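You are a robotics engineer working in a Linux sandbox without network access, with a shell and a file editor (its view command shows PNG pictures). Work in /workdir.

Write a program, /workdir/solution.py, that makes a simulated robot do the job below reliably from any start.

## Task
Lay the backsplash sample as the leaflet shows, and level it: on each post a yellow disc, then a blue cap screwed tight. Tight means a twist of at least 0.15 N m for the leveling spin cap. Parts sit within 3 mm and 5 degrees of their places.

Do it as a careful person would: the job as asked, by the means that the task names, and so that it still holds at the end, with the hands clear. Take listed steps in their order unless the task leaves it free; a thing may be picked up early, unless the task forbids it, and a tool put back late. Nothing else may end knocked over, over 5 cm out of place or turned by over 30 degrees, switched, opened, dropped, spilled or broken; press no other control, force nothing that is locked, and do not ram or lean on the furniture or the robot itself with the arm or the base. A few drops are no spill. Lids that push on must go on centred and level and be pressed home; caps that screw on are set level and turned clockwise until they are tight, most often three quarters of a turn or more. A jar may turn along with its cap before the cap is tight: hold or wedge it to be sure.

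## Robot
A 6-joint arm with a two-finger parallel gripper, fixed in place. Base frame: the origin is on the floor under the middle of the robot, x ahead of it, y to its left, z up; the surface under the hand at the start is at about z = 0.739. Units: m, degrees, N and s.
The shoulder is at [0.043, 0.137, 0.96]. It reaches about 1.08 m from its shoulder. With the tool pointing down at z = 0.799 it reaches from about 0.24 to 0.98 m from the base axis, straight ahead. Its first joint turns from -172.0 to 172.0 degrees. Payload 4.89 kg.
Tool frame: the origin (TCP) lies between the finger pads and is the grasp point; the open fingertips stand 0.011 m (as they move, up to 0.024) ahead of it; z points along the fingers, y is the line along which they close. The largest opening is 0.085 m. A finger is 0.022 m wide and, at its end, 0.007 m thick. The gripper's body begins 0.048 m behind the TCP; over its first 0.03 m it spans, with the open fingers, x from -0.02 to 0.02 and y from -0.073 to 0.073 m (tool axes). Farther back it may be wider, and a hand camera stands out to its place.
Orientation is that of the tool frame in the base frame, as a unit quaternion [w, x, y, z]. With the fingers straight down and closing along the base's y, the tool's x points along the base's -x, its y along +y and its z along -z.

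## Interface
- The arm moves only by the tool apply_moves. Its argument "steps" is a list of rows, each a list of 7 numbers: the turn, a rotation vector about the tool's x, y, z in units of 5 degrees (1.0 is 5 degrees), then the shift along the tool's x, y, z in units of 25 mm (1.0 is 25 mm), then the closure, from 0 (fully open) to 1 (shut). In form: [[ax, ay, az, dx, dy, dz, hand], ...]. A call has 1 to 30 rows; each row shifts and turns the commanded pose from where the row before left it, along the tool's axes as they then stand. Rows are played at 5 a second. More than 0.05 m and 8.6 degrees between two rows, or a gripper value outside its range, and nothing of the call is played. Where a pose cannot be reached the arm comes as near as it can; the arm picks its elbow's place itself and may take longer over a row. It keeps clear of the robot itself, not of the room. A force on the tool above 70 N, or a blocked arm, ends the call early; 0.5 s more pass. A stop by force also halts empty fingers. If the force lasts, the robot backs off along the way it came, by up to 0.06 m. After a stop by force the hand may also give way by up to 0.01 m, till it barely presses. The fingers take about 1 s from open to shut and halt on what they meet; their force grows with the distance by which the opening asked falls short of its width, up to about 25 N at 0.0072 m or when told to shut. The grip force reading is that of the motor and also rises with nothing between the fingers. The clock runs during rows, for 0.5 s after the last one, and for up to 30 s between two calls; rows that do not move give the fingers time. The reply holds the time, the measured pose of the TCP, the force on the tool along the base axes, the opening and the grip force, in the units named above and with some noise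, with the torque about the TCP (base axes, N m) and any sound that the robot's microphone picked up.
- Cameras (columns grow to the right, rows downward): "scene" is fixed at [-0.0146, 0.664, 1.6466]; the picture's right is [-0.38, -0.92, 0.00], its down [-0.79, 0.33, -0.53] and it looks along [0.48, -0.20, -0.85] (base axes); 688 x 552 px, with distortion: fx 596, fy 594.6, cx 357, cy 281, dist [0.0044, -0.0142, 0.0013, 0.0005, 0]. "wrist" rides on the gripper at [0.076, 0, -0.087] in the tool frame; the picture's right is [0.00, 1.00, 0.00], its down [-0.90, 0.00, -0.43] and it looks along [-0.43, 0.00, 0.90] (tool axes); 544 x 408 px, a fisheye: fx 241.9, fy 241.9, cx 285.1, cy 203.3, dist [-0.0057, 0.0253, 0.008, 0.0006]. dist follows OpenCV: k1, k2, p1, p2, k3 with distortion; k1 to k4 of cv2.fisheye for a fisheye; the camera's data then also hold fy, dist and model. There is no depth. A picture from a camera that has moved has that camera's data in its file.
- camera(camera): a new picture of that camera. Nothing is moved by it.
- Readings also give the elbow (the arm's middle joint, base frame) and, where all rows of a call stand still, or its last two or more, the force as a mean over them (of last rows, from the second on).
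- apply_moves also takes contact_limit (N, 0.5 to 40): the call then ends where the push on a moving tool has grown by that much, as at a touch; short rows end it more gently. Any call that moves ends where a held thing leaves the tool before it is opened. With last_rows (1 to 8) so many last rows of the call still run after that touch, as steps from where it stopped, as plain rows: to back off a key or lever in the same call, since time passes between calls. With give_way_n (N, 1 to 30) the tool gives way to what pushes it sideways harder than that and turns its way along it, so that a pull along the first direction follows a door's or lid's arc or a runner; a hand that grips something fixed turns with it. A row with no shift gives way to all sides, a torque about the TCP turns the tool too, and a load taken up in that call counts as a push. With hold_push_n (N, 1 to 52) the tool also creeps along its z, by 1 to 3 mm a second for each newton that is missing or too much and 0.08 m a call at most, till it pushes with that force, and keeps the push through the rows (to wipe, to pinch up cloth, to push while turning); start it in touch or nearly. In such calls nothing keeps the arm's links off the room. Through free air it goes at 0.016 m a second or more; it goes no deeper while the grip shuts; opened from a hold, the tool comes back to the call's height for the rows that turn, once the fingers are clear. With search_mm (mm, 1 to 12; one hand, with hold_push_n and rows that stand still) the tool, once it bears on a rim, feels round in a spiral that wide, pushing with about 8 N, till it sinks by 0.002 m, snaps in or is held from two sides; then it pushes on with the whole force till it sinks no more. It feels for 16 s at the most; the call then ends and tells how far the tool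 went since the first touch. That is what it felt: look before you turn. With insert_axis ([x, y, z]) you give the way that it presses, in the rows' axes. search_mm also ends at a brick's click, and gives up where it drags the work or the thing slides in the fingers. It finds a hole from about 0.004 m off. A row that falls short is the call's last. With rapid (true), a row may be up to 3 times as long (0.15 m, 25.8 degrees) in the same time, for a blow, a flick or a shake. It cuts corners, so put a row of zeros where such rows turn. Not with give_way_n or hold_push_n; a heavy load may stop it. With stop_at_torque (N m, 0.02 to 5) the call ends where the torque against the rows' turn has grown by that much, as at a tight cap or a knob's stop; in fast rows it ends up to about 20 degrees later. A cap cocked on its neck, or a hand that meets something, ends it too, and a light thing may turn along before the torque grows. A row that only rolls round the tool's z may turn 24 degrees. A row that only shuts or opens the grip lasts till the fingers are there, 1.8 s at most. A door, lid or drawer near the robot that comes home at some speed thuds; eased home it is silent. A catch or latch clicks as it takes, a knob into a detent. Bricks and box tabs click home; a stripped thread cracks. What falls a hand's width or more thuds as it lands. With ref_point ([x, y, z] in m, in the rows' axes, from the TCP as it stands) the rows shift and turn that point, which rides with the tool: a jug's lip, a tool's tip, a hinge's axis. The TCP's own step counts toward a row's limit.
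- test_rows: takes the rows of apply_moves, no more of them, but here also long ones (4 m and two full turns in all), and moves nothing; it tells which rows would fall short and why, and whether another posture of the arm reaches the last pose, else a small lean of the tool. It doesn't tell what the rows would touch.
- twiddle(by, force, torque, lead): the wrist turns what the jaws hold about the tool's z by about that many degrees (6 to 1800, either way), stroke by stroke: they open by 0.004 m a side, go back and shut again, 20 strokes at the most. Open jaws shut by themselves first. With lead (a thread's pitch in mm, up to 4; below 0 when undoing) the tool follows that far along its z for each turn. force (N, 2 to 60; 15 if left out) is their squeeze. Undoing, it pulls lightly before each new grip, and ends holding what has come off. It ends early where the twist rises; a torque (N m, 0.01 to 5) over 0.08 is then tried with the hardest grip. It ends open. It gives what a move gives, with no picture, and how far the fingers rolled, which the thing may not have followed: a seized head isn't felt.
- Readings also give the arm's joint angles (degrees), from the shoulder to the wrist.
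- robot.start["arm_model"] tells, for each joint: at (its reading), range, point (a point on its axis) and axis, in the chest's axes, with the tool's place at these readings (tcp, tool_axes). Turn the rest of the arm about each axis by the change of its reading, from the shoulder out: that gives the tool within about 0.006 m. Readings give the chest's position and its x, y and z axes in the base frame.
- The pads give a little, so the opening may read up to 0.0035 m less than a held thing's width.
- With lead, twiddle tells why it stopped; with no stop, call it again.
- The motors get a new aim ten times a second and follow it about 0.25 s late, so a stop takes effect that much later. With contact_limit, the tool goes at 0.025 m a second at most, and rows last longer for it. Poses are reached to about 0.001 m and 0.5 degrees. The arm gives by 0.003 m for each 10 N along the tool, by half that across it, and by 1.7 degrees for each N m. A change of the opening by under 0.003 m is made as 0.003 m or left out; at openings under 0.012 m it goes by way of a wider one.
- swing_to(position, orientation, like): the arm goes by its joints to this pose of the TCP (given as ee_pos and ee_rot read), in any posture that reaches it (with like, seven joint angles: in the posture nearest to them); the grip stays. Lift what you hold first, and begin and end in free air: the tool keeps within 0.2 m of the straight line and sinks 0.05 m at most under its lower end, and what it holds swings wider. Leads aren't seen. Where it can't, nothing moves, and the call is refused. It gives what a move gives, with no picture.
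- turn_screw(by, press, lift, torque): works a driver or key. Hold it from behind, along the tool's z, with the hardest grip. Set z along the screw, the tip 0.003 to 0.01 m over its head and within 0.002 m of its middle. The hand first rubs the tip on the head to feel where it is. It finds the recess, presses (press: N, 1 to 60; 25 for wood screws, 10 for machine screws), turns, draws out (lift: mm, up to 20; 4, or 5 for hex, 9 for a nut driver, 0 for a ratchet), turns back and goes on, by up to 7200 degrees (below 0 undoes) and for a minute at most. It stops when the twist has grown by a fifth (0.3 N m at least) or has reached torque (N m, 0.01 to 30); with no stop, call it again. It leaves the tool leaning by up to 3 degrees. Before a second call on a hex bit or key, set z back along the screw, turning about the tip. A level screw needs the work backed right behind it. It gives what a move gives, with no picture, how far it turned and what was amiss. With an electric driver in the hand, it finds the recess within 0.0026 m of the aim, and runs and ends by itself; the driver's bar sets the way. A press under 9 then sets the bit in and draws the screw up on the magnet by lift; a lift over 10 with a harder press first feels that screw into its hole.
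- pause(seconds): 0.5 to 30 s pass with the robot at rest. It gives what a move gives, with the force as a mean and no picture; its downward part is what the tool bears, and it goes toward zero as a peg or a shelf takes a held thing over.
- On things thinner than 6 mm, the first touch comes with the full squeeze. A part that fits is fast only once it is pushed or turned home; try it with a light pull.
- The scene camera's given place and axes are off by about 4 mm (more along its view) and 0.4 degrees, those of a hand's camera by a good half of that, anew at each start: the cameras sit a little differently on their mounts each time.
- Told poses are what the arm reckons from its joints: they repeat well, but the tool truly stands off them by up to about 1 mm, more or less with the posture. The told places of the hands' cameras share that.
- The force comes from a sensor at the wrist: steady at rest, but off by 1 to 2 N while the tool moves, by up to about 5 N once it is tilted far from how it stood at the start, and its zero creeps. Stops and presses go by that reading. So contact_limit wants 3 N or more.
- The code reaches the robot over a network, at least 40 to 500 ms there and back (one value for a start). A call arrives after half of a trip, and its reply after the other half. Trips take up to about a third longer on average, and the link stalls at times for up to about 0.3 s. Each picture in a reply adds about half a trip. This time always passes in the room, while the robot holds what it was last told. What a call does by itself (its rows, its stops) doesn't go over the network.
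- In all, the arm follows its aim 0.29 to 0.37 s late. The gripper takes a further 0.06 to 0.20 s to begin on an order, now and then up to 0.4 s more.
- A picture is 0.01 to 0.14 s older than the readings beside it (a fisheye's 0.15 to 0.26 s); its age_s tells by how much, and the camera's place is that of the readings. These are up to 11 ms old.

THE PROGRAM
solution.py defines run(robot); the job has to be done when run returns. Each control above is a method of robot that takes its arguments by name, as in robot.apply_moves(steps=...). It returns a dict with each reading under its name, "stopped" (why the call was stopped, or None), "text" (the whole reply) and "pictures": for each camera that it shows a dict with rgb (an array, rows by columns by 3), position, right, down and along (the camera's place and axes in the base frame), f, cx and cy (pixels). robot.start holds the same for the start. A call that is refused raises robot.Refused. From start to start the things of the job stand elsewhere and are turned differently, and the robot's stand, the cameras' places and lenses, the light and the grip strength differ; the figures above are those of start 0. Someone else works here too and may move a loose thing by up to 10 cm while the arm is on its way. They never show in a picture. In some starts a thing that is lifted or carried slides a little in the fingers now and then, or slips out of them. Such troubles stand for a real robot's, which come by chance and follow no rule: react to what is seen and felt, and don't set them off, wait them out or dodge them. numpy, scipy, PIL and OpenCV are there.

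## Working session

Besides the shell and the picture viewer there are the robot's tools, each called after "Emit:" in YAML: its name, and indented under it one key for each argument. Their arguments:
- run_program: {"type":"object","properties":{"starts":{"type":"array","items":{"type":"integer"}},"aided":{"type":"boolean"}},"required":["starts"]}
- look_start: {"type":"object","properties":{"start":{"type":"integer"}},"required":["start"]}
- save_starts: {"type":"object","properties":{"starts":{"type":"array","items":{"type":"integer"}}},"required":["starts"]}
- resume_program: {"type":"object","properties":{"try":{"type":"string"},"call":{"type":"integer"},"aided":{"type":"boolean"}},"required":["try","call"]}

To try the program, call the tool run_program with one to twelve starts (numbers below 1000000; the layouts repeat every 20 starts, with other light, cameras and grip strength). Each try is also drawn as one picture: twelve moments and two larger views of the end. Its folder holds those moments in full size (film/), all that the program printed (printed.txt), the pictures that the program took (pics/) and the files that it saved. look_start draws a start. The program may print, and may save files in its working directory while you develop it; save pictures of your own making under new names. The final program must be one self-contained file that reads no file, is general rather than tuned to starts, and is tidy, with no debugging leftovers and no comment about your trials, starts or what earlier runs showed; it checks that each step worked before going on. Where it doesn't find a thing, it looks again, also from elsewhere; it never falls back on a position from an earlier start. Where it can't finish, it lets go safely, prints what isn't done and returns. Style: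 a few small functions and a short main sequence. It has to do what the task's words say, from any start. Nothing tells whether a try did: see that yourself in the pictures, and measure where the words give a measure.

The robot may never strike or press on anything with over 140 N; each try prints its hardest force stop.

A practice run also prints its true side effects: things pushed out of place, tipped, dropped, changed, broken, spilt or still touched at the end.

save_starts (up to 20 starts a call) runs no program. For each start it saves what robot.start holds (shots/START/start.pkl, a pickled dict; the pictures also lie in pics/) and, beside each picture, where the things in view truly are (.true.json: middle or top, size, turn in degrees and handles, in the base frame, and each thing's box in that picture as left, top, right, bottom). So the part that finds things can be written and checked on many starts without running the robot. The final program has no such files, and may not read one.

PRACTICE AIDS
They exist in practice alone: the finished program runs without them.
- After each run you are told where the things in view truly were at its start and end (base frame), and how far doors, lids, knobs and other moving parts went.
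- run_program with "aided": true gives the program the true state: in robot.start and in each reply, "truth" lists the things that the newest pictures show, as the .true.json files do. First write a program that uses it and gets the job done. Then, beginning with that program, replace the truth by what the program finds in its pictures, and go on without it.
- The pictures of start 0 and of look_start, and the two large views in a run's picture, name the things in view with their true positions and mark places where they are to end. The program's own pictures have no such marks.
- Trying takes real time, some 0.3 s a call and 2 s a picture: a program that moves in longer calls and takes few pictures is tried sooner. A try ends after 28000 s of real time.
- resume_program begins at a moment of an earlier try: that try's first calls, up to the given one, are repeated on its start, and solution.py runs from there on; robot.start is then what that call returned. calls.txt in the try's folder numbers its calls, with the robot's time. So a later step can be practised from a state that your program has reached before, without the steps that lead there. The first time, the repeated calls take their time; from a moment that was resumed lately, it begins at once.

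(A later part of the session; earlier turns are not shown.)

```bash
cd /workdir && cat dev/s4_job.py
```

```text
# ---------------------------------------------------------------- finding the board

def glimpse_board(arm):
    """A view from above the board and its pose there, led by either camera."""
    table = shift(0.45, 0, SHOULDER[2] - 0.195)
    height = arm.pose[2, 3] - table[2, 3]
    for way in (0, 45, -45, 90, -90):
        scene = View(arm.robot.camera(camera="scene")["pictures"]["scene"])
        for source in (scene, arm.look()):
            score, rough = match_board(source, table, 0.75)
            above = [rough @ turn(z=a) @ shift(0.02, 0, 0.2) @ DOWN for a in (0, 180)]
            above = max(above, key=lambda tool: posture(tool)[1])
            if score < 0.2 or not reachable(above):
                continue
            arm.move(above)
            view = arm.look()
            rough = match_board(view, rough @ shift(z=RIB_TOP), 0.28)[1]
            flipped = rough @ shift(y=-0.023) @ turn(z=180)
            found = max((fit_board([view], pose) for pose in (rough, flipped)), key=lambda f: f.quality)
            if found.quality > 0.5:
                return view, found.pose
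        arm.move(viewpoint(turn(z=way) @ table, height))
    raise Trouble("the board is not to be seen")


def measure_board(arm):
    """The board's exact pose; views from all round also calibrate the hand camera."""
    view, board = glimpse_board(arm)
    views = [view]
    for x, y, spin, lean in ((0.09, 0, 0, 0), (0.03, 0, 0, 25), (-0.03, 0, 0, 0), (-0.05, 0.04, 90, 0),
                             (0.05, -0.02, 90, -28), (-0.05, 0, 180, 0)):
        arm.move(board @ shift(x, y, 0.085) @ turn(z=spin) @ DOWN @ turn(y=lean))
        arm.robot.pause(seconds=0.5)
        views.append(arm.look())
    found = fit_board(views, board)
    if found.quality < 0.5:
        raise Trouble("the views of the board disagree")
    arm.errors, arm.balance = view.errors, white_balance(view, found.pose)
    return found.pose


# ---------------------------------------------------------------- finding the parts

CLEAR = 0.082  # height of the TCP over the board at which fingers and parts clear the posts
LEAFLET_FOOT = 0.225  # the leaflet's stand rises beyond this y of the board
LOOKOUTS = [(-0.33, 0.02), (0.35, 0), (0, 0), (-0.17, 0.1), (0.17, 0.1), (-0.38, 0.16), (0.38, 0.18),
            (0.38, -0.15), (0.12, -0.2), (-0.12, -0.2), (-0.35, -0.13), (-0.5, 0), (0.52, 0)]


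class Job:
    """What is known about the work: the board, the parts in place and the loose ones last seen."""

    def __init__(self, arm, board):
        self.arm, self.board = arm, board
        self.placed, self.leads = [], {kind.name: [] for kind in KINDS}
        for x, y in LOOKOUTS[:2]:
            spot = board @ shift(x, y)
            view = self.look_at(spot)
            for kind in KINDS:
                self.leads[kind.name] += self.loose(view, kind, spot, 0.75)

    def height(self, pose):
        return pose[2, 3] - self.board[2, 3]

    def clear_out(self):
        self.arm.rise(self.board[2, 3] + CLEAR)

    def look_at(self, spot):
        """A view from above a spot, with the hand open and well off the leaflet."""
        x, y = (inv(self.board) @ spot)[:2, 3]
        self.clear_out()
        self.arm.spread(WIDEST)
        self.arm.move(viewpoint(self.board @ shift(x, min(y, LEAFLET_FOOT - 0.03)), 0.17))
        return self.arm.look()

    def may_be_loose(self, kind, pose):
        x, y, z = (inv(self.board) @ pose)[:3, 3]
        return (y < LEAFLET_FOOT + np.clip(abs(x - 0.02) - 0.22, 0.01, 0.12) and -0.035 < z < 0.065
                and all(apart(pose, place) > 0.012 for other, place in self.placed if other is kind))

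    def sunken(self, kind, pose):
        """Whether a pose would put a part well into the board or the table."""
        x, y, z = apply(inv(self.board) @ pose, np.vstack(kind.solids)).T
        return np.any(z < np.where((np.abs(x) < 0.15) & (np.abs(y) < 0.09), -0.012, -0.042))

    def loose(self, view, kind, spot, least, hints=()):
        """The loose parts of a kind that a view shows with some least quality, nearest to a spot first."""
        level = shift(*spot[:2, 3], self.board[2, 3] + 0.003)
        guesses = [pose for pose in likely_poses(view, kind, level)
                   if self.may_be_loose(kind, pose) and apart(pose, view.pose) < 1.6 * self.height(view.pose)]
        parts = []
        for guess in [*hints, *guesses[:12]]:
            if all(apart(guess, part) > 0.015 for part in parts):
                quality, pose = fit_loose(view, kind, guess)
                new = all(apart(pose, part) > 0.015 for part in parts)
                if quality > least and new and self.may_be_loose(kind, pose) and not self.sunken(kind, pose):
                    parts.append(pose)
        return sorted(parts, key=lambda part: apart(part, spot))

    def search(self, kind, failed):
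        """Look for a part that is not among the leads: under the hand and, if there are no leads, all round."""
        def fresh(view, spot, least):
            return [part for part in self.loose(view, kind, spot, least)
                    if all(apart(part, lead) > 0.018 for lead in leads)
                    and sum(apart(part, tool) < 0.05 for tool in failed) < (4 if leads else 7)]

        leads = self.leads[kind.name]
        nearby = [self.arm.pose @ shift(x, y) for x, y in ((0, 0), (-0.06, 0.06), (0.06, -0.06))]
        for spots in [nearby] if leads else [nearby, [self.board @ shift(x, y) for x, y in LOOKOUTS]]:
            looks = []
            for spot in spots:
                looks.append((self.look_at(spot), spot))
                if parts := fresh(*looks[-1], 0.7):
                    return parts
            for look in looks:
                if parts := fresh(*look, 0.55):
                    return parts
        return []


# ---------------------------------------------------------------- taking parts up

def hover_over(tool):
    return shift(z=0.03) @ tool @ shift(z=-0.02)


def lowest_tip(tool, opening):
    corners = product((-0.011, 0.011), (-opening / 2 - 0.007, opening / 2 + 0.007), [fingertips(opening)])
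    return apply(tool, np.array(list(corners)))[:, 2].min()


def as_held(kind, part, tool):
    """A part's pose in the tool's frame once the pads have squared and centred it."""
    x, y, _ = (inv(part) @ tool)[:3, 1]
    spin = np.degrees(np.arctan2(-x, y))
    part = part @ turn(z=spin if kind.hole else 180 * np.round(spin / 180))
    face, (_, width, _) = upper_face(kind, part)
    held, pads = inv(tool) @ part, shift(z=fingertips(width) - kind.bite / 2)
    held = pads @ turn(x=-np.degrees(np.arcsin((held @ face)[1, 2]))) @ inv(pads) @ held
    return shift(y=-(held @ face)[1, 3]) @ held


def choose_grasp(kind, part, others, failed):
    """The most upright tool pose on a part that is in reach, relative to the part."""
    face, (_, width, height) = upper_face(kind, part)
    spins = range(0, 360, 15 if kind.hole else 180)
    angles = np.array(list(product(spins, range(-180, 180, 4), range(-28, 29, 4))))
    grasps = np.tile(np.eye(4), (len(angles), 1, 1))
    grasps[:, :3, :3] = Rotation.from_euler("ZYX", angles + [0, 180, 0], degrees=True).as_matrix()
    pivot = min(kind.bite, height) / 2 + 0.001
    along = 0 if kind.hole else kind.size[0] * (0, 0, 0.14, -0.14, 0.27, -0.27)[len(failed) % 6]
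    grasps = face @ shift(along, 0, -pivot) @ grasps @ shift(z=kind.bite - pivot - fingertips(width))
    tools = part @ grasps
    camera_up, fingers_askew = np.degrees(np.arcsin(np.clip(tools[:, 2, :2].T, -1, 1)))
    lean = np.degrees(np.arccos(np.clip(-tools[:, 2, 2], -1, 1)))
    usable = (reachable(tools, 0.004) & reachable(hover_over(tools), 0.004)
              & (lean < 50) & (camera_up > -22))
    cost = (np.abs(angles[:, 1]) + 3 * np.abs(angles[:, 2]) + 0.6 * lean + np.abs(fingers_askew)
            + 0.02 * np.abs(posture(tools)[1] - 30))
    for other in others if kind.hole else []:
        x, y, _ = np.abs((inv(tools) @ other)[:, :3, 3].T)
        cost += 1500 * np.clip(np.minimum(0.035 - x, width / 2 + 0.05 - y), 0, 0.02)
    for tool in failed:
        cost += 15 * (tools[:, :3, 1] @ tool[:3, 1]) ** 8
    if not usable.any():
        raise Trouble(f"a {kind.name} lies out of reach")
    return grasps[np.argmin(np.where(usable, cost, np.inf))]


def approach(job, kind, failed):
    """Hover over a loose part until a close look confirms it; returns it and the tool's pose on it."""
    arm, leads = job.arm, job.leads[kind.name]
    if not leads:
        raise Trouble(f"no loose {kind.name} is to be seen")
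    part, others = leads.pop(0), leads
    hover = None
    for _ in range(6):
        tool = part @ choose_grasp(kind, part, others, [t for t in failed if apart(t, part) < 0.06])
        if hover is not None and norm((hover - hover_over(tool))[:3, 3]) < 0.008:
            return part, tool
        hover = hover_over(tool)
        job.clear_out()
        arm.spread(max(kind.size[1] + 0.014, 0.046))
        arm.move(within_reach(shift(z=max(0, CLEAR - job.height(hover))) @ hover), hover)
        parts = job.loose(arm.look(), kind, part, 0.6, hints=[part])
        if not parts:
            break
        part, *others = parts
    failed.append(tool)
    raise Trouble(f"a {kind.name} is not where it was seen")


def pick(job, kind, part, tool):
    """Take up a loose part, and note in the arm how it is held."""
    arm = job.arm
    _, (_, width, height) = upper_face(kind, part)
    arm.spread(width + (0.018 if kind is CAP else 0.012))
    arm.move(hover_over(tool))
    arm.settle(tool @ shift(z=-kind.bite - 0.006), within=0.0007)
    swing = shift(z=fingertips(width) - fingertips(arm.opening))
    if arm.feel(tool @ swing, step=0.004):
        planned, tool = tool, arm.pose @ inv(swing) @ shift(z=-0.0004)
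        if norm((tool - planned)[:3, 3]) > kind.bite - min(height / 3, 0.005):
            raise Trouble(f"something is in the fingers' way at a {kind.name}")
    arm.move(tool)
    arm.grip(0)
    if not -0.004 < arm.opening - width < (0.011 if kind is CAP else 0.003):
        arm.grip(width + 0.015)
        raise Trouble(f"the fingers missed a {kind.name}")
    arm.held = as_held(kind, part, arm.pose)
    job.clear_out()
    look_in_hand(arm, kind)


def look_in_hand(arm, kind):
    """See where a held part sits in the fingers now; it may have slid or swung."""
    view, grip = arm.look(), shift(z=fingertips(arm.opening) - 0.004)
    found = best_fit(view, kind, [arm.pose @ arm.held], STILL)
    if found.quality < 0.8:
        slips = [shift(), shift(z=0.005)] + [slip for sign in (1, -1) for slip in (
            shift(x=sign * 0.007), turn(y=sign * 12), shift(x=sign * 0.015), turn(y=sign * 28))]
        slid = best_fit(view, kind, [arm.pose @ grip @ slip @ inv(grip) @ arm.held for slip in slips], SLID)
        found = slid if slid.quality > found.quality + 0.1 else found
    if found.quality < 0.4:
        raise Trouble(f"the {kind.name} is not in the fingers as it should be")
    arm.held = inv(arm.pose) @ found.pose


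def set_aside(job, kind):
    """Stand a held part on the table before the board, as upright as the hand can."""
    arm = job.arm
    x, y, z = arm.held[:3, 2]
    roll = np.clip(-np.degrees(np.arcsin(y)), -52, 52)
    pitch = np.clip(np.degrees(np.arctan2(x, -z)), -25, 45) if abs(roll) < 45 else 0
    spins = (90, 0, 180) if kind.hole or kind is HALF or abs(roll) > 45 else (0, 180)
    tools = [job.board @ shift(0.06, -0.23, CLEAR) @ turn(z=spin) @ DOWN @ turn(x=roll) @ turn(y=pitch)
             for spin in spins]
    tool = max(tools, key=lambda tool: reachable(tool, 0.01) and reachable(shift(z=-0.1) @ tool, 0.01))
    job.clear_out()
    arm.move(shift(z=0.02) @ tool)
    body = np.vstack(kind.solids) if kind.hole else slab(*kind.size)
    drop = min(apply(tool @ arm.held, body)[:, 2].min(), lowest_tip(tool, arm.opening)) - job.board[2, 3]
    arm.move(shift(z=-drop) @ tool)
    arm.feel(shift(z=-drop - 0.04) @ tool, force=5)
    if abs(roll) > 45:  # the lower finger stays put and is then drawn out level from under the part
        arm.release(0.006, arm.pose @ shift(y=-0.003 * np.sign(roll)))
        arm.move(shift(*-0.04 * tool[:2, 2], 0.002) @ arm.aim, step=0.003)
    else:
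        arm.release(0.02, shift(z=0.001) @ arm.pose)
        arm.move(arm.aim @ shift(z=-0.03), step=0.01)


# ---------------------------------------------------------------- putting parts in place

def lay_tile(job, kind, place, sidestep):
    """Lower a tile past the posts and let it go just over its pocket's floor."""
    arm = job.arm
    pivot = shift(*(place - job.board)[:3, 3]) @ job.board
    for _ in range(3):
        beside = pivot @ sidestep @ inv(pivot) @ place @ inv(arm.held)
        arm.move(shift(z=max(POST_TOP + 0.008, CLEAR - job.height(beside))) @ beside)
        touched = arm.feel(shift(z=0.019) @ beside, step=0.004)
        if not touched:
            look_in_hand(arm, kind)
            tool = place @ inv(arm.held)
            lift = max(0.001, job.board[2, 3] + TILE_TOP + 0.0003 - lowest_tip(tool, arm.opening))
            arm.settle(shift(z=kind.size[2] + 0.003) @ tool, step=0.003)
            arm.feel(shift(z=lift) @ tool)
            if (arm.pose - tool)[2, 3] < lift + 0.003:
                arm.release(0.007)
                return place
        job.clear_out()
        look_in_hand(arm, kind)
    raise Trouble(f"a {kind.name} would not go into its pocket")


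def press_tile(job, kind, part, place):
    """Feel that a tile lies on the floor; one that rides on a rib is dragged home and rubbed about."""
    arm = job.arm
    opening = kind.size[1] - 0.02
    home = place @ DOWN @ shift(z=-fingertips(opening))
    start = shift(*(part - place)[:3, 3]) @ home @ turn(z=-skew(part, place))
    arm.rise(start[2, 3] + 0.016)
    arm.spread(opening)
    arm.move(shift(z=(arm.aim - start)[2, 3]) @ start, shift(z=0.016) @ start)
    for radius in (0.001, 0.0025, None):
        arm.feel(shift(z=(home - arm.aim)[2, 3] - 0.003) @ arm.aim)
        proud = (arm.pose - home)[2, 3]
        if abs(proud) < 0.0014:
            return
        if not radius or not 0 < proud < 0.016:
            raise Trouble(f"a {kind.name} does not lie flat in its pocket")
        pressed = shift(z=proud - 0.0015) @ home
        circle = [pressed @ shift(*point) for point in rings(2 * radius, 0)[::4]]
        arm.feel(shift(z=-0.0015) @ arm.pose, pressed, *circle, pressed, force=15)
        arm.move(shift(z=0.005) @ pressed)


def thread(job, kind, place):
    """Slip a disc or a cap over its post, as far down as it goes; returns where it was let go."""
    arm = job.arm
    over = POST_TOP - job.height(place) + kind.size[2]
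    tool = place @ inv(arm.held)
    arm.move(shift(z=max(over + 0.012, CLEAR - job.height(tool))) @ tool)
    for dx, dy in ((0, 0), (0, 0), (0.0015, 0), (-0.0015, 0), (0, 0.001), (0, -0.001)):
        look_in_hand(arm, kind)
        tool = place @ shift(dx, dy) @ inv(arm.held)
        lift = max(0.001, job.board[2, 3] + TILE_TOP + 0.001 - lowest_tip(tool, arm.opening))
        arm.settle(shift(z=over + 0.004) @ tool)
        arm.feel(shift(z=lift) @ tool, force=5)
        if (arm.pose - tool)[2, 3] < over - 0.007:
            part = arm.pose @ arm.held
            arm.release(0.01)
            return part
        arm.rise(tool[2, 3] + over + 0.012)
    raise Trouble(f"a {kind.name} would not go over its post")


def check_disc(job, place):
    """See that a disc lies round its post."""
    job.clear_out()
    quality, disc = best_fit(job.arm.look(), DISC, [place], FLAT)
    if quality < 0.25 or apart(disc, place) > 0.006:
        raise Trouble("a disc is not on its post")


def tighten(job, cap, place):
    """Screw a cap down its post in long strokes, and end in small steps that measure the twist."""
    arm = job.arm
    home = place @ DOWN @ shift(z=CAP.bite - fingertips(CAP.size[1]))
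    proud, seated = (cap - place)[2, 3], False
    for _ in range(9):
        arm.roll([(-166 - posture(arm.pose)[1]) / 15] * 15)
        arm.settle(shift(z=proud) @ home @ turn(z=-166 - posture(home)[1]))
        arm.grip(0)
        if abs(arm.opening - CAP.size[1]) > 0.004:
            break
        if proud > 0.0034 and not seated:
            seated = arm.roll([23.9, 23.9, 7] * 6, THREAD_PITCH, stop_at_torque=0.12)
        else:
            seated = any(arm.roll([5] * 30, THREAD_PITCH, stop_at_torque=0.1) for _ in range(2))
        tight = seated and any(not arm.roll([2, 0, 0]) and arm.reading["ft_torque"][2] >= TIGHT
                               for _ in range(12))
        proud = (arm.pose - home)[2, 3]
        if tight and proud > 0.002:
            break
        arm.release(0.011)
        if tight:
            return
    arm.grip(0.045)
    raise Trouble("a cap would not screw down")


# ---------------------------------------------------------------- the job

def bring(job, kind, place, sidestep, failed):
    """Take a loose part to its place, unless one has fallen there; returns where it lies."""
    part, tool = approach(job, kind, failed)
    failed.append(tool)
    there = apart(part, place) < 0.005 if kind.hole else apart(part, place) < 0.015 and abs(skew(part, place)) < 9
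    if there and tilt(part) < 15 and len(failed) % 3:
        return part
    pick(job, kind, part, tool)
    failed.pop()
    if tilt(job.arm.held @ DOWN) > (20 if kind is DISC else 6):
        raise Trouble(f"a {kind.name} needs a straighter grip")
    return thread(job, kind, place) if kind.hole else lay_tile(job, kind, place, sidestep)


def fit(job, kind, place, sidestep):
    """Get one part into its place, starting over when something goes wrong."""
    failed, leads = [], job.leads[kind.name]
    for attempt in range(14):
        try:
            if attempt or not leads:
                leads += job.search(kind, failed)
            leads.sort(key=lambda lead: apart(lead, place))
            part = bring(job, kind, place, sidestep, failed)
            if kind is CAP:
                tighten(job, part, place)
            elif kind is DISC:
                check_disc(job, place)
            else:
                press_tile(job, kind, part, place)
            job.placed.append((kind, place))
            return
        except Trouble as trouble:
            print(f"Trying again: {trouble}")
            empty_hand(job, kind)
    raise Trouble(f"a {kind.name} could not be put in its place")


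def empty_hand(job, kind):
    """Put down whatever is still in the fingers."""
    for _ in range(3):
        if job.arm.held is not None:
            with suppress(Trouble):
                set_aside(job, kind)
    if job.arm.held is not None:
        job.arm.feel(shift(z=-0.15) @ job.arm.pose)
        job.arm.release(0.01)


def run(robot):
    arm, job = Arm(robot), None
    try:
        job = Job(arm, measure_board(arm))
        for kind, place, sidestep in LEAFLET:
            fit(job, kind, job.board @ place, sidestep)
        print("The sample is laid and its caps are tight.")
    except (Trouble, robot.Refused) as trouble:
        left = [kind.name for kind, _, _ in LEAFLET[len(job.placed) if job else 0:]]
        print(f"Stopped: {trouble}. Not in place: {', '.join(left)}.")
    with suppress(Trouble, robot.Refused):
        arm.release(0.01)
        arm.rise(arm.pose[2, 3] + 0.15)
```

```bash
cd /workdir && cat dev/debug.py dev/inj.py; cat tmp/show.py tmp/sum.sh tmp/part.sh; ls runs runs/014
```

```text
# ================= development logging
import pickle, sys, time, traceback
np.set_printoptions(precision=2, suppress=True, linewidth=220)
_L = dict(views=[], truth=None, board=None, n=0, clock=0)
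_NAMES = {'white tile':'slim white tile','green tile':'slim green tile','half tile':'green half tile','liner':'brown liner tile','disc':'glaze shield disc','cap':'leveling spin cap'}
def _where():
    f=sys._getframe(2); out=[]
    while f and f.f_code.co_name not in ('run',):
        if f.f_code.co_name not in ('call','play','w','<lambda>','<genexpr>','<listcomp>','_look'): out.append(f.f_code.co_name)
        f=f.f_back
    return '/'.join(out[:3][::-1])
def _b(p): return ((inv(_L['board'])@np.r_[p,1])[:3]*1000 if _L['board'] is not None else np.array(p)*1000).round(1)
class _Robot:
    def __init__(s,r): s._r=r; s.start=r.start; s.Refused=r.Refused
    def __getattr__(s,name):
        def w(**k):
            r=getattr(s._r,name)(**k); _L['n']+=1
            if r.get('truth') and r.get('pictures'): _L['truth']=r['truth']
            if 'ee_pos' in r:
                _L['clock']=r['clock']
                extra={a:b for a,b in r.items() if not a.startswith('stopped') and a not in ('stopped','text','clock','ee_pos','ee_rot','contact_force','mean force','ft_torque','opening','finger_force','joint angles','elbow','chest position','chest axes','truth','pictures','stops so far',"joints allow a turn about the tool's z of")}
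                print('  #%d %.0fs'%(_L['n'],r['clock']),_where(),_b(r['ee_pos']),'F',r['contact_force'],'Tz',r['ft_torque'][2],'op',r['opening'],r['finger_force'],'STOP '+r['stopped'].split(';')[0][:110] if r['stopped'] else '',extra or '')
            return r
        return w
def _cmp(kind,pose):
    c=apply(pose,np.array([0,0,-kind.size[2]/2])); s='%s at %s tilt %.1f'%(kind.name,_b(c),tilt(pose))
    T=[t for t in _L['truth'] or [] if t['name']==_NAMES[kind.name]]
    if T:
        t=min(T,key=lambda t:norm(t['centre']-c))
        if norm(t['centre']-c)<.03:
            s+=' ERR %s truetilt %d'%((_b(c)-_b(t['centre'])).round(1),t['tilt'])
            if not kind.hole: s+=' dyaw %.1f'%((np.degrees(np.arctan2(pose[1,0],pose[0,0]))-t['yaw']+45)%90-45)
    return s
def _wrap(name,after):
    f=globals()[name]
    def w(*a,**k):
        r=f(*a,**k); after(r,*a); return r
    globals()[name]=w
_look0=Arm.look
def _look(s):
    v=_look0(s); _L['views'].append(dict(picture={k:x for k,x in v.picture.items() if k!='rgb'},tool=v.tool,opening=v.opening,errors=v.errors,balance=s.balance,truth=_L['truth'],where=_where(),n=_L['n'],kind=_L.get('kind'),done=_L.get('done',0),fits=[]))
    print('  view',len(_L['views'])-1,_where()); return v
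Arm.look=_look
def _bf(r,view,kind,guesses,*a):
    w=_where()
    if w.endswith('fit_loose'): return
    if _L['views']: _L['views'][-1]['fits'].append((kind.name,guesses[0] if type(guesses) is list else guesses,r.quality,r.pose))
    if r.quality>.45 or not w.endswith('loose'): print('    fit',w.split('/')[-1],'q=%.2f'%r.quality,_cmp(kind,r.pose))
_wrap('best_fit',_bf); _wrap('fit_loose',_bf)
_wrap('match_board',lambda r,*a:print('match',r[0],r[1][:3,3]))
_wrap('fit_board',lambda r,v,*a:print('fit_board q=%.2f'%r.quality,r.pose[:3,3]*1000,rotvec(r.pose),v[0].errors*[1000,1000,1000,1,1,1,1,1]))
_wrap('look_in_hand',lambda r,a,*_:print('    HELD',a.held[:3,3]*1000,'zaxis',np.degrees(np.arcsin(a.held[:2,2])),'yaw %.2f'%np.degrees(np.arcsin(a.held[1,0]))))
_wrap('choose_grasp',lambda r,k,p,*_:print('    GRASP rel %.0f lean %.0f'%(tilt(r@DOWN),tilt(p@r@DOWN)),np.array(posture(p@r))))
def _mb(r,arm): _L['board']=r; _L['errors']=arm.errors; _L['balance']=arm.balance; print('BOARD',r[:3,3]*1000,arm.balance)
_wrap('measure_board',_mb)
_search0=Job.search
def _search(job,kind,failed):
    r=_search0(job,kind,failed); print('    TRUTH',' '.join('%s/%d/%d'%(_b(t['centre']).round().astype(int).tolist(),(t['yaw']-heading(job.board)+90)%180-90,t['tilt']) for t in _L['truth'] or [] if t['name']==_NAMES[kind.name] and all(norm((t['centre']-p[:3,3])[:2])>.003 for k,p in job.placed if k is kind)),'FOUND',' '.join('%s/%d'%(_b(p[:3,3]).round().astype(int).tolist(),tilt(p)) for p in r)); return r
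Job.search=_search
_fit0=fit
def fit(job,kind,place,*a):
    if len(job.placed)<_L.get('skip',0): job.placed.append((kind,place)); job.leads[kind.name]=[p for p in job.leads[kind.name] if job.may_be_loose(kind,p)]; return
    _L['kind']=kind.name; _L['done']=len(job.placed); print('=== PART',len(job.placed),kind.name,_b(place[:3,3]),'call',_L['n']); r=_fit0(job,kind,place,*a); job.clear_out(); kind is DISC or job.arm.look(); print('=== DONE',_cmp(kind,place)); return r
_run0=run
def run(robot):
    t=time.time()
    try: _run0(_Robot(robot))
    except Exception: print('CRASH',traceback.format_exc())
    finally:
        pickle.dump(_L,open('log.pkl','wb')); print(' '*2500+'real %.0f s cpu %.0f'%(time.time()-t,time.process_time()))

# practice only: let go of parts at random moments to exercise the recovery
_rng=None; _call0=Arm.call; _pick0=pick; _tighten0=tighten; _P=dict(rate=.6)
def pick(job,kind,part,tool):
    global _rng
    _rng=_rng or np.random.default_rng(int(abs(job.board[0,3])*1e7))
    first=_L.get('injected')!=len(job.placed); _L['injected']=len(job.placed)
    _L['fuse']=int(_rng.integers(2,26)) if first and _rng.random()<_P['rate'] else None
    return _pick0(job,kind,part,tool)
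def call(arm,rows,**k):
    if arm.held is not None and _L.get('fuse') is not None:
        n=_L['fuse']; _L['fuse']-=len(rows)
        if n<len(rows):
            _L['fuse']=None; c=max(0,1-(arm.opening+.012)/WIDEST); n=max(0,n-2)
            arm.reading=arm.robot.apply_moves(steps=rows[:n]+[r[:6]+[c] for r in rows[n:n+3]]+[[0]*6+[c]],**k); arm.aim=arm.pose; arm.held=None; arm.closure=c
            raise Trouble('INJECTED DROP at %s'%_b(arm.pose[:3,3]))
    return _call0(arm,rows,**k)
Arm.call=call
def tighten(job,cap,place):
    if len(job.placed)==13: _tighten0(job,cap,place)
from common import *
# show.py scale cols [crop=..] [fits] run:view ...
S,cols=float(sys.argv[1]),int(sys.argv[2]); crop=None; ims=[]; R={}; fits=False
for a in sys.argv[3:]:
    if a.startswith('crop='): crop=[int(int(v)*S) for v in a[5:].split(',')]; continue
    if a=='fits': fits=True; continue
    r,ii=a.split(':'); r=R.setdefault(r,None) or Run(r)
    for i in map(int,ii.split(',')):
        F=[(KINDS[f[0]],f[3]) for f in r.meta[i]['fits'] if f[2]>.45 and fits]
        im=paint(r.view(i),F,S)
        if crop: im=im[crop[1]:crop[3],crop[0]:crop[2]].copy()
        cv2.putText(im,'%s:%d'%(a.split(':')[0],i),(3,14),0,.5,(255,255,0),1); ims.append(im)
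sheet(ims,cols)
for d in /workdir/runs/$1_start${2:-*}; do echo "--- ${d##*/}"; grep "=== PART\|Trying\|CRASH\|Stopped\|sample is\|Error\|TRUTH" $d/printed.txt | awk '/=== PART/{p="P"$3" "$4; next} /TRUTH/{if(!T) next} {if(p!="") printf "%s: ",p; p=""; sub(/Trying again: /,""); print}' T=$3 | cut -c1-220 | uniq -c | sed 's/^ *1 //; s/^ *//'; done
sed -n "/=== PART $3 /,/=== DONE/p" /workdir/runs/$1_start$2/printed.txt | grep -v "rise/move\|pick/move\|settle\|approach/move\|look_at/move\|tighten" | awk '/^  view/{v=$2; n=0; next} /fit loose/{n++; if(n>1) next} /^    fit/{sub(/^    fit/,"v"v)} {print}' | sed 's/  */ /g; s/STOP stopped in row [0-9]*: the force.*/TOUCH/; s/ Tz [-0-9.]*//' | cut -c1-150
runs:
002_start0
003_start0
004_start0
005_start0
008_start0
009_start0
010_start0
011_start0
012_start4
012_start9
013_start1
013_start11
013_start19
013_start4
013_start5
013_start7
014_start16
014_start2
014_start24
014_start3
014_start6
014_start9ls: cannot access 'runs/014': No such file or directory
```

```bash
cd /workdir && sh tmp/part.sh 014 24 8 | head -90; cat tmp/common.py
```

```text
=== PART 8 liner [76.5 79.5 15. ] call 317
 GRASP rel 90 lean 11 [ 11.69 -21.79 0.36]
v72 loose q=0.96 liner at [ 25.1 -251. -14.2] tilt 82.4 ERR [0.1 0.1 0.2] truetilt 90 dyaw 1.0
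 GRASP rel 90 lean 8 [ 12.57 -20.54 0.34]
 #322 577s pick/pick/feel [ 28.6 -250.8 9.6] F [0.0, -0.5, 1.2] op 0.0272 0.1 
 #324 580s pick/pick/grip [ 28.5 -250.7 10.7] F [0.0, -0.6, 1.9] op 0.0157 27.4 
v73 look_in_hand q=0.89 liner at [ 25.6 -251.4 56.9] tilt 82.5 ERR [-0.2 0.4 0.3] truetilt 89 dyaw 0.2
 HELD [-0.14 6.99 24.85] zaxis [ 0.24 89.76] yaw 0.24
Trying again: a liner needs a straighter grip
 #327 584s empty_hand/set_aside/move [ 51.4 -235.9 96.4] F [-0.6, -0.3, 0.6] op 0.0275 0.0 
 TRUTH [2, -241, -16]/87/180 FOUND 
Trying again: no loose liner is to be seen
v103 loose q=0.46 liner at [-144. 93. -4.6] tilt 0.0
v105 loose q=0.46 liner at [-144. 93. -4.6] tilt 0.0
 TRUTH [2, -241, -16]/87/180 FOUND 
Trying again: no loose liner is to be seen
 TRUTH [2, -241, -16]/87/180 FOUND 
Trying again: no loose liner is to be seen
v134 loose q=0.46 liner at [-105.8 113.2 -17.6] tilt 0.0
v137 loose q=0.46 liner at [-105.8 113.2 -17.6] tilt 0.0
 TRUTH [2, -241, -16]/87/180 FOUND 
Trying again: no loose liner is to be seen
 TRUTH [2, -241, -16]/87/180 FOUND 
Trying again: no loose liner is to be seen
 TRUTH [2, -241, -16]/87/180 FOUND 
Trying again: no loose liner is to be seen
v183 loose q=0.45 liner at [-150.8 79.5 9.5] tilt 0.0
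v185 loose q=0.45 liner at [-150.8 79.5 9.5] tilt 0.0
 TRUTH [2, -241, -16]/87/180 FOUND 
Trying again: no loose liner is to be seen
v186 loose q=0.55 liner at [732.2 222.8 2.3] tilt 90.7
v188 loose q=0.55 liner at [732.2 222.8 2.3] tilt 90.7
 TRUTH [2, -241, -16]/87/180 FOUND [726, 228, 2]/90
Trying again: a liner lies out of reach
 TRUTH [2, -241, -16]/87/180 FOUND 
Trying again: no loose liner is to be seen
 TRUTH [2, -241, -16]/87/180 FOUND 
Trying again: no loose liner is to be seen
 TRUTH [2, -241, -16]/87/180 FOUND 
Trying again: no loose liner is to be seen
 TRUTH [2, -241, -16]/87/180 FOUND 
Trying again: no loose liner is to be seen
 TRUTH [2, -241, -16]/87/180 FOUND 
Trying again: no loose liner is to be seen
Stopped: a liner could not be put in its place. Not in place: liner, disc, disc, disc, disc, cap, cap, cap, cap.
 #718 1362s release/grip [526.6 9.8 170.2] F [0.2, -0.2, 0.0] op 0.0848 0.1 
 real 1463 s cpu 150
import sys,time,pickle; sys.path.insert(0,'/workdir/dev')
from sol import *
np.set_printoptions(precision=2, suppress=True, linewidth=220)
def V(l,**k):
    r=l['last']; T=shift(*r['ee_pos']); T[:3,:3]=Rotation.from_quat(np.roll(r['ee_rot'],-1)).as_matrix()
    return View(l['pictures']['wrist'],T,r['opening'],**k)
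N={'white tile':'slim white tile','green tile':'slim green tile','half tile':'green half tile','liner':'brown liner tile','disc':'glaze shield disc','cap':'leveling spin cap'}
def calib():
    L=pickle.load(open('runs/003_start0/log.pkl','rb'))
    vs=[V(L[i]) for i in (0,3,6,1,9,12,15)]
    sc,B=match_board(vs[0],shift(.55,.35,.76),.28)
    f=fit_board(vs,fit_board(vs[:1],B).pose)
    return f.pose,dict(errors=vs[0].errors,balance=white_balance(vs[0],f.pose))
import glob,json
KINDS={k.name:k for k in (WHITE,GREEN,HALF,LINER,DISC,CAP)}
class Run:
    def __init__(s,n):
        n=str(n); a,b=(n.split('.')+['*'])[:2]; s.dir=glob.glob('/workdir/runs/%03d_start%s'%(int(a),b))[0]; s.L=pickle.load(open(s.dir+'/log.pkl','rb')); s.B=s.L['board']
        s.meta=s.L['views']; s.files=sorted(glob.glob(s.dir+'/pics/*_wrist.png'),key=lambda f:int(f.split('/')[-1].split('_')[0]))
        s.pos=np.array([json.load(open(f[:-3]+'json'))['position'] for f in s.files])
        s.map=[]; j=0
        for m in s.meta:
            while norm(s.pos[j]-m['picture']['position'])>1e-6: j+=1
            s.map.append(s.files[j]); j+=1
    def view(s,i):
        m=s.meta[i]; return View(dict(m['picture'],rgb=cv2.imread(s.map[i])[:,:,::-1]),m['tool'],m['opening'],s.L['errors'],s.L['balance'])
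def paint(v,fits=(),S=2,mask=False):
    im=v.rgb*(.6+.4*v.clear[...,None])+40*(1-v.clear[...,None]) if mask else v.rgb
    im=cv2.resize(np.clip(im,0,255).astype(np.uint8),None,fx=S,fy=S,interpolation=cv2.INTER_CUBIC)
    for kind,pose in fits:
        for u in v.pixels(apply(pose,outline(v,kind,pose)[0])): cv2.circle(im,np.round(u*S+(S-1)/2).astype(int),1,(255,0,255),-1)
    return im
def sheet(ims,cols,out='/workdir/tmp/a.png'):
    ims=list(ims)
    while len(ims)%cols: ims.append(0*ims[0])
    cv2.imwrite(out,np.vstack([np.hstack(ims[i:i+cols]) for i in range(0,len(ims),cols)])[:,:,::-1])
```

```bash
cd /workdir && python3 tmp/show.py 1.3 2 14.16:72,73 14.24:74,75
```

```text
(no output)
```

View /workdir/tmp/a.png

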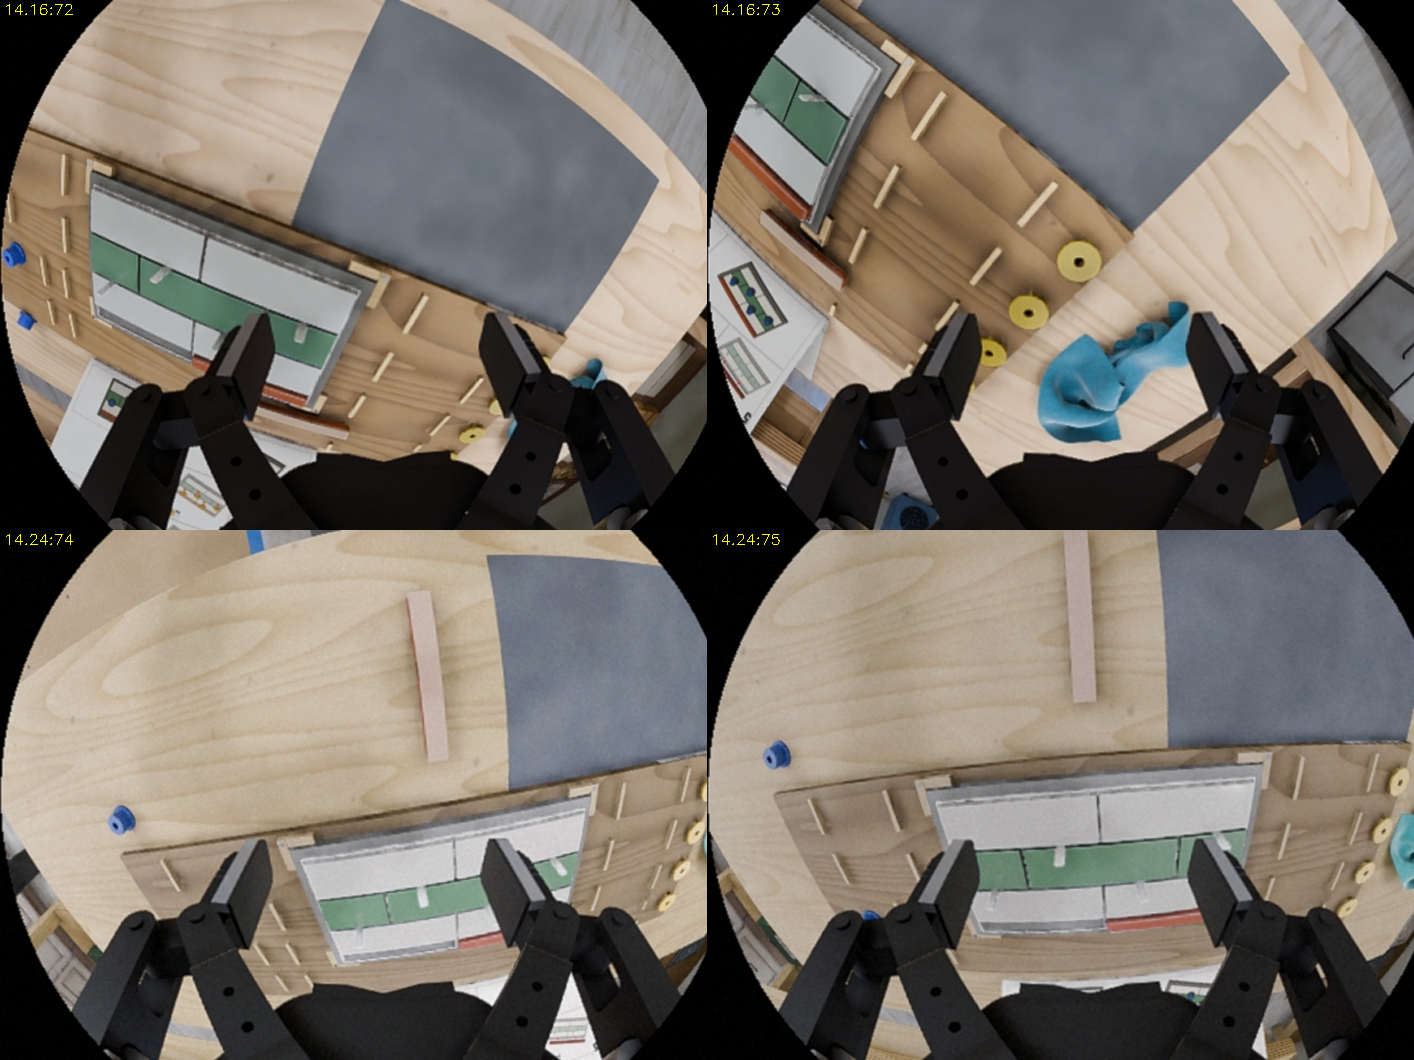

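```bash
cd /workdir && sh tmp/part.sh 014 24 7 | head -60; grep -l "zaxis \[.* -\?8[0-9]\.\|zaxis \[.* -\?90\." runs/01[234]*/printed.txt; for s in 2 3 6 9 16 24; do echo $s; grep -c "liner needs" runs/014_start$s/printed.txt; done
```

```text
=== PART 7 liner [-76.5 79.5 15. ] call 221
 GRASP rel 0 lean 0 [49.21 97.54 0.76]
v49 loose q=0.88 liner at [-279.3 143.4 2.1] tilt 0.0 ERR [ 0.7 -0.4 -1.5] truetilt 0 dyaw 0.3
 GRASP rel 0 lean 0 [49.15 97.88 0.76]
 #228 410s pick/pick/feel [-279.3 143.7 25. ] F [0.0, -0.3, 0.5] op 0.0323 0.0 
 #230 413s pick/pick/grip [-279.4 143.8 25.1] F [-0.1, -0.3, 0.7] op 0.02 27.6 
v50 look_in_hand q=0.83 liner at [-280. 143.1 59.3] tilt 0.1 ERR [ 0. -0.7 -1.3] truetilt 0 dyaw 0.3
 HELD [ 0.66 -0.38 15.26] zaxis [-0.27 0.02] yaw -0.17
 #233 416s bring/lay_tile/move [-176.7 111.7 82.3] F [-0.2, 0.1, 0.4] op 0.0323 0.0 
Trying again: INJECTED DROP at [-176.7 111.7 82.3]
v51 loose q=0.86 liner at [-254.5 144.4 13.2] tilt 87.0 ERR [ 1.6 -2.3 9.6] truetilt 89 dyaw -0.7
 TRUTH [-256, 147, 4]/-9/89 [-280, 194, 4]/0/0 FOUND [-253, 152, 14]/86
 GRASP rel 90 lean 10 [ 50.49 108.94 0.77]
v52 loose q=0.84 liner at [-259.2 146.1 21.3] tilt 90.3 ERR [-3.1 -0.6 17.7] truetilt 89 dyaw 1.6
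 GRASP rel 90 lean 10 [ 44.61 101.15 0.75]
v53 loose q=0.92 liner at [-254.9 145.2 13.2] tilt 90.9 ERR [ 1.2 -1.5 9.6] truetilt 89 dyaw 0.4
 GRASP rel 90 lean 6 [ 45.56 103.13 0.75]
 #242 434s pick/pick/feel [-252.1 144.8 37.6] F [0.0, -0.3, 0.7] op 0.0272 0.1 
 #244 437s pick/pick/grip [-252. 144.9 39. ] F [0.1, 0.0, 3.1] op 0.0 21.1 
 #245 439s pick/pick/grip [-252.1 144.9 38.2] F [0.1, 0.0, 0.9] op 0.0301 0.1 
Trying again: the fingers missed a liner
v54 loose q=0.92 liner at [-279.5 192.3 6. ] tilt 0.0 ERR [ 0. -1.8 2.4] truetilt 0 dyaw 0.0
 TRUTH [-257, 144, 4]/-11/89 [-280, 194, 4]/0/0 FOUND [-252, 150, -2]/89
 GRASP rel 90 lean 15 [ 42.81 100.32 0.73]
v55 loose q=0.82 liner at [-252.9 142.1 11.8] tilt 87.0 ERR [ 4.4 -1.7 8.2] truetilt 89 dyaw 0.5
 GRASP rel 90 lean 9 [ 45.22 105.21 0.73]
v56 loose q=0.84 liner at [-255.4 141.8 16. ] tilt 87.1 ERR [ 1.9 -2. 12.4] truetilt 89 dyaw 0.6
 GRASP rel 90 lean 8 [ 45.43 105.34 0.73]
 #256 459s pick/pick/feel [-251.9 139.8 40.1] F [0.3, -0.1, 0.4] op 0.0269 0.1 
 #258 462s pick/pick/grip [-252.2 140.1 41.1] F [-0.3, -0.2, 0.4] op 0.0 21.7 
 #259 465s pick/pick/grip [-252.3 140. 41.1] F [-0.3, -0.4, 0.4] op 0.0301 0.1 
Trying again: the fingers missed a liner
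v57 loose q=0.86 liner at [-279.7 192.6 5.4] tilt 0.0 ERR [-0.2 -1.5 1.8] truetilt 0 dyaw 0.3
 TRUTH [-257, 144, 4]/-11/89 [-280, 194, 4]/0/0 FOUND [-254, 150, -3]/91
 GRASP rel 90 lean 7 [ 46.67 104.43 0.76]
v58 loose q=0.80 liner at [-257.3 142.5 8.7] tilt 91.1 ERR [ 0. -1.3 5.1] truetilt 89 dyaw 0.3
 GRASP rel 90 lean 4 [ 45.15 104.82 0.75]
v59 loose q=0.74 liner at [-256.2 142.3 4.5] tilt 93.1 ERR [ 1.1 -1.5 0.9] truetilt 89 dyaw 0.0
 GRASP rel 90 lean 5 [ 47.58 107.36 0.77]
v60 loose q=0.80 liner at [-257.9 143.8 14.1] tilt 87.8 ERR [-0.6 0. 10.5] truetilt 89 dyaw 0.4
 GRASP rel 90 lean 8 [ 44.32 104.31 0.73]
v61 loose q=0.60 liner at [-260.8 143. 1.1] tilt 89.4 ERR [-3.5 -0.8 -2.5] truetilt 89 dyaw 0.3
 GRASP rel 90 lean 14 [ 50.83 111.02 0.78]
v62 loose q=0.50 liner at [-259. 142.6 19.3] tilt 88.9 ERR [-1.7 -1.2 15.7] truetilt 89 dyaw 1.1
 GRASP rel 90 lean 2 [ 48.58 107.7 0.76]
v63 loose q=0.76 liner at [-258.1 142.8 13. ] tilt 87.2 ERR [-0.8 -1. 9.4] truetilt 89 dyaw 0.8
Trying again: a liner is not where it was seen
v64 loose q=0.90 liner at [-279.6 192.7 5. ] tilt 0.0 ERR [-0.1 -1.4 1.4] truetilt 0 dyaw 0.2
 TRUTH [-257, 144, 4]/-11/89 [-280, 194, 4]/0/0 FOUND [-254, 150, 3]/88
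 GRASP rel 90 lean 4 [ 45.24 103.69 0.74]
v65 loose q=0.67 liner at [-254.3 142.2 9.5] tilt 86.5 ERR [ 3. -1.6 5.9] truetilt 89 dyaw 0.5
 GRASP rel 90 lean 7 [ 44.7 104.57 0.72]
 #282 506s pick/pick/feel [-231.5 135.9 31.8] F [0.0, -0.1, 0.6] op 0.0269 0.1 
 #284 509s pick/pick/grip [-231.5 135.9 32. ] F [-0.3, -0.3, 0.8] op 0.0147 28.2 
v66 look_in_hand q=0.69 liner at [-253.1 140.8 59.2] tilt 86.5 ERR [ 4.1 -1.5 5.6] truetilt 87 dyaw 0.9
v66 look_in_hand q=0.74 liner at [-257.5 141.9 54.5] tilt 86.5 ERR [-0.3 -0.4 0.9] truetilt 87 dyaw -0.5
 HELD [20.05 6.57 24.75] zaxis [ 0.48 89.52] yaw 0.48
Trying again: a liner needs a straighter grip
 #287 516s empty_hand/set_aside/move [ 60. -229.8 100.3] F [-0.8, -0.1, -0.3] op 0.0147 27.4 
 #288 517s empty_hand/set_aside/move [ 60.2 -229.2 27.9] F [-1.2, -0.6, -0.5] op 0.0147 27.8 
runs/014_start24/printed.txt
2
0
3
0
6
0
9
1
16
0
24
2
```

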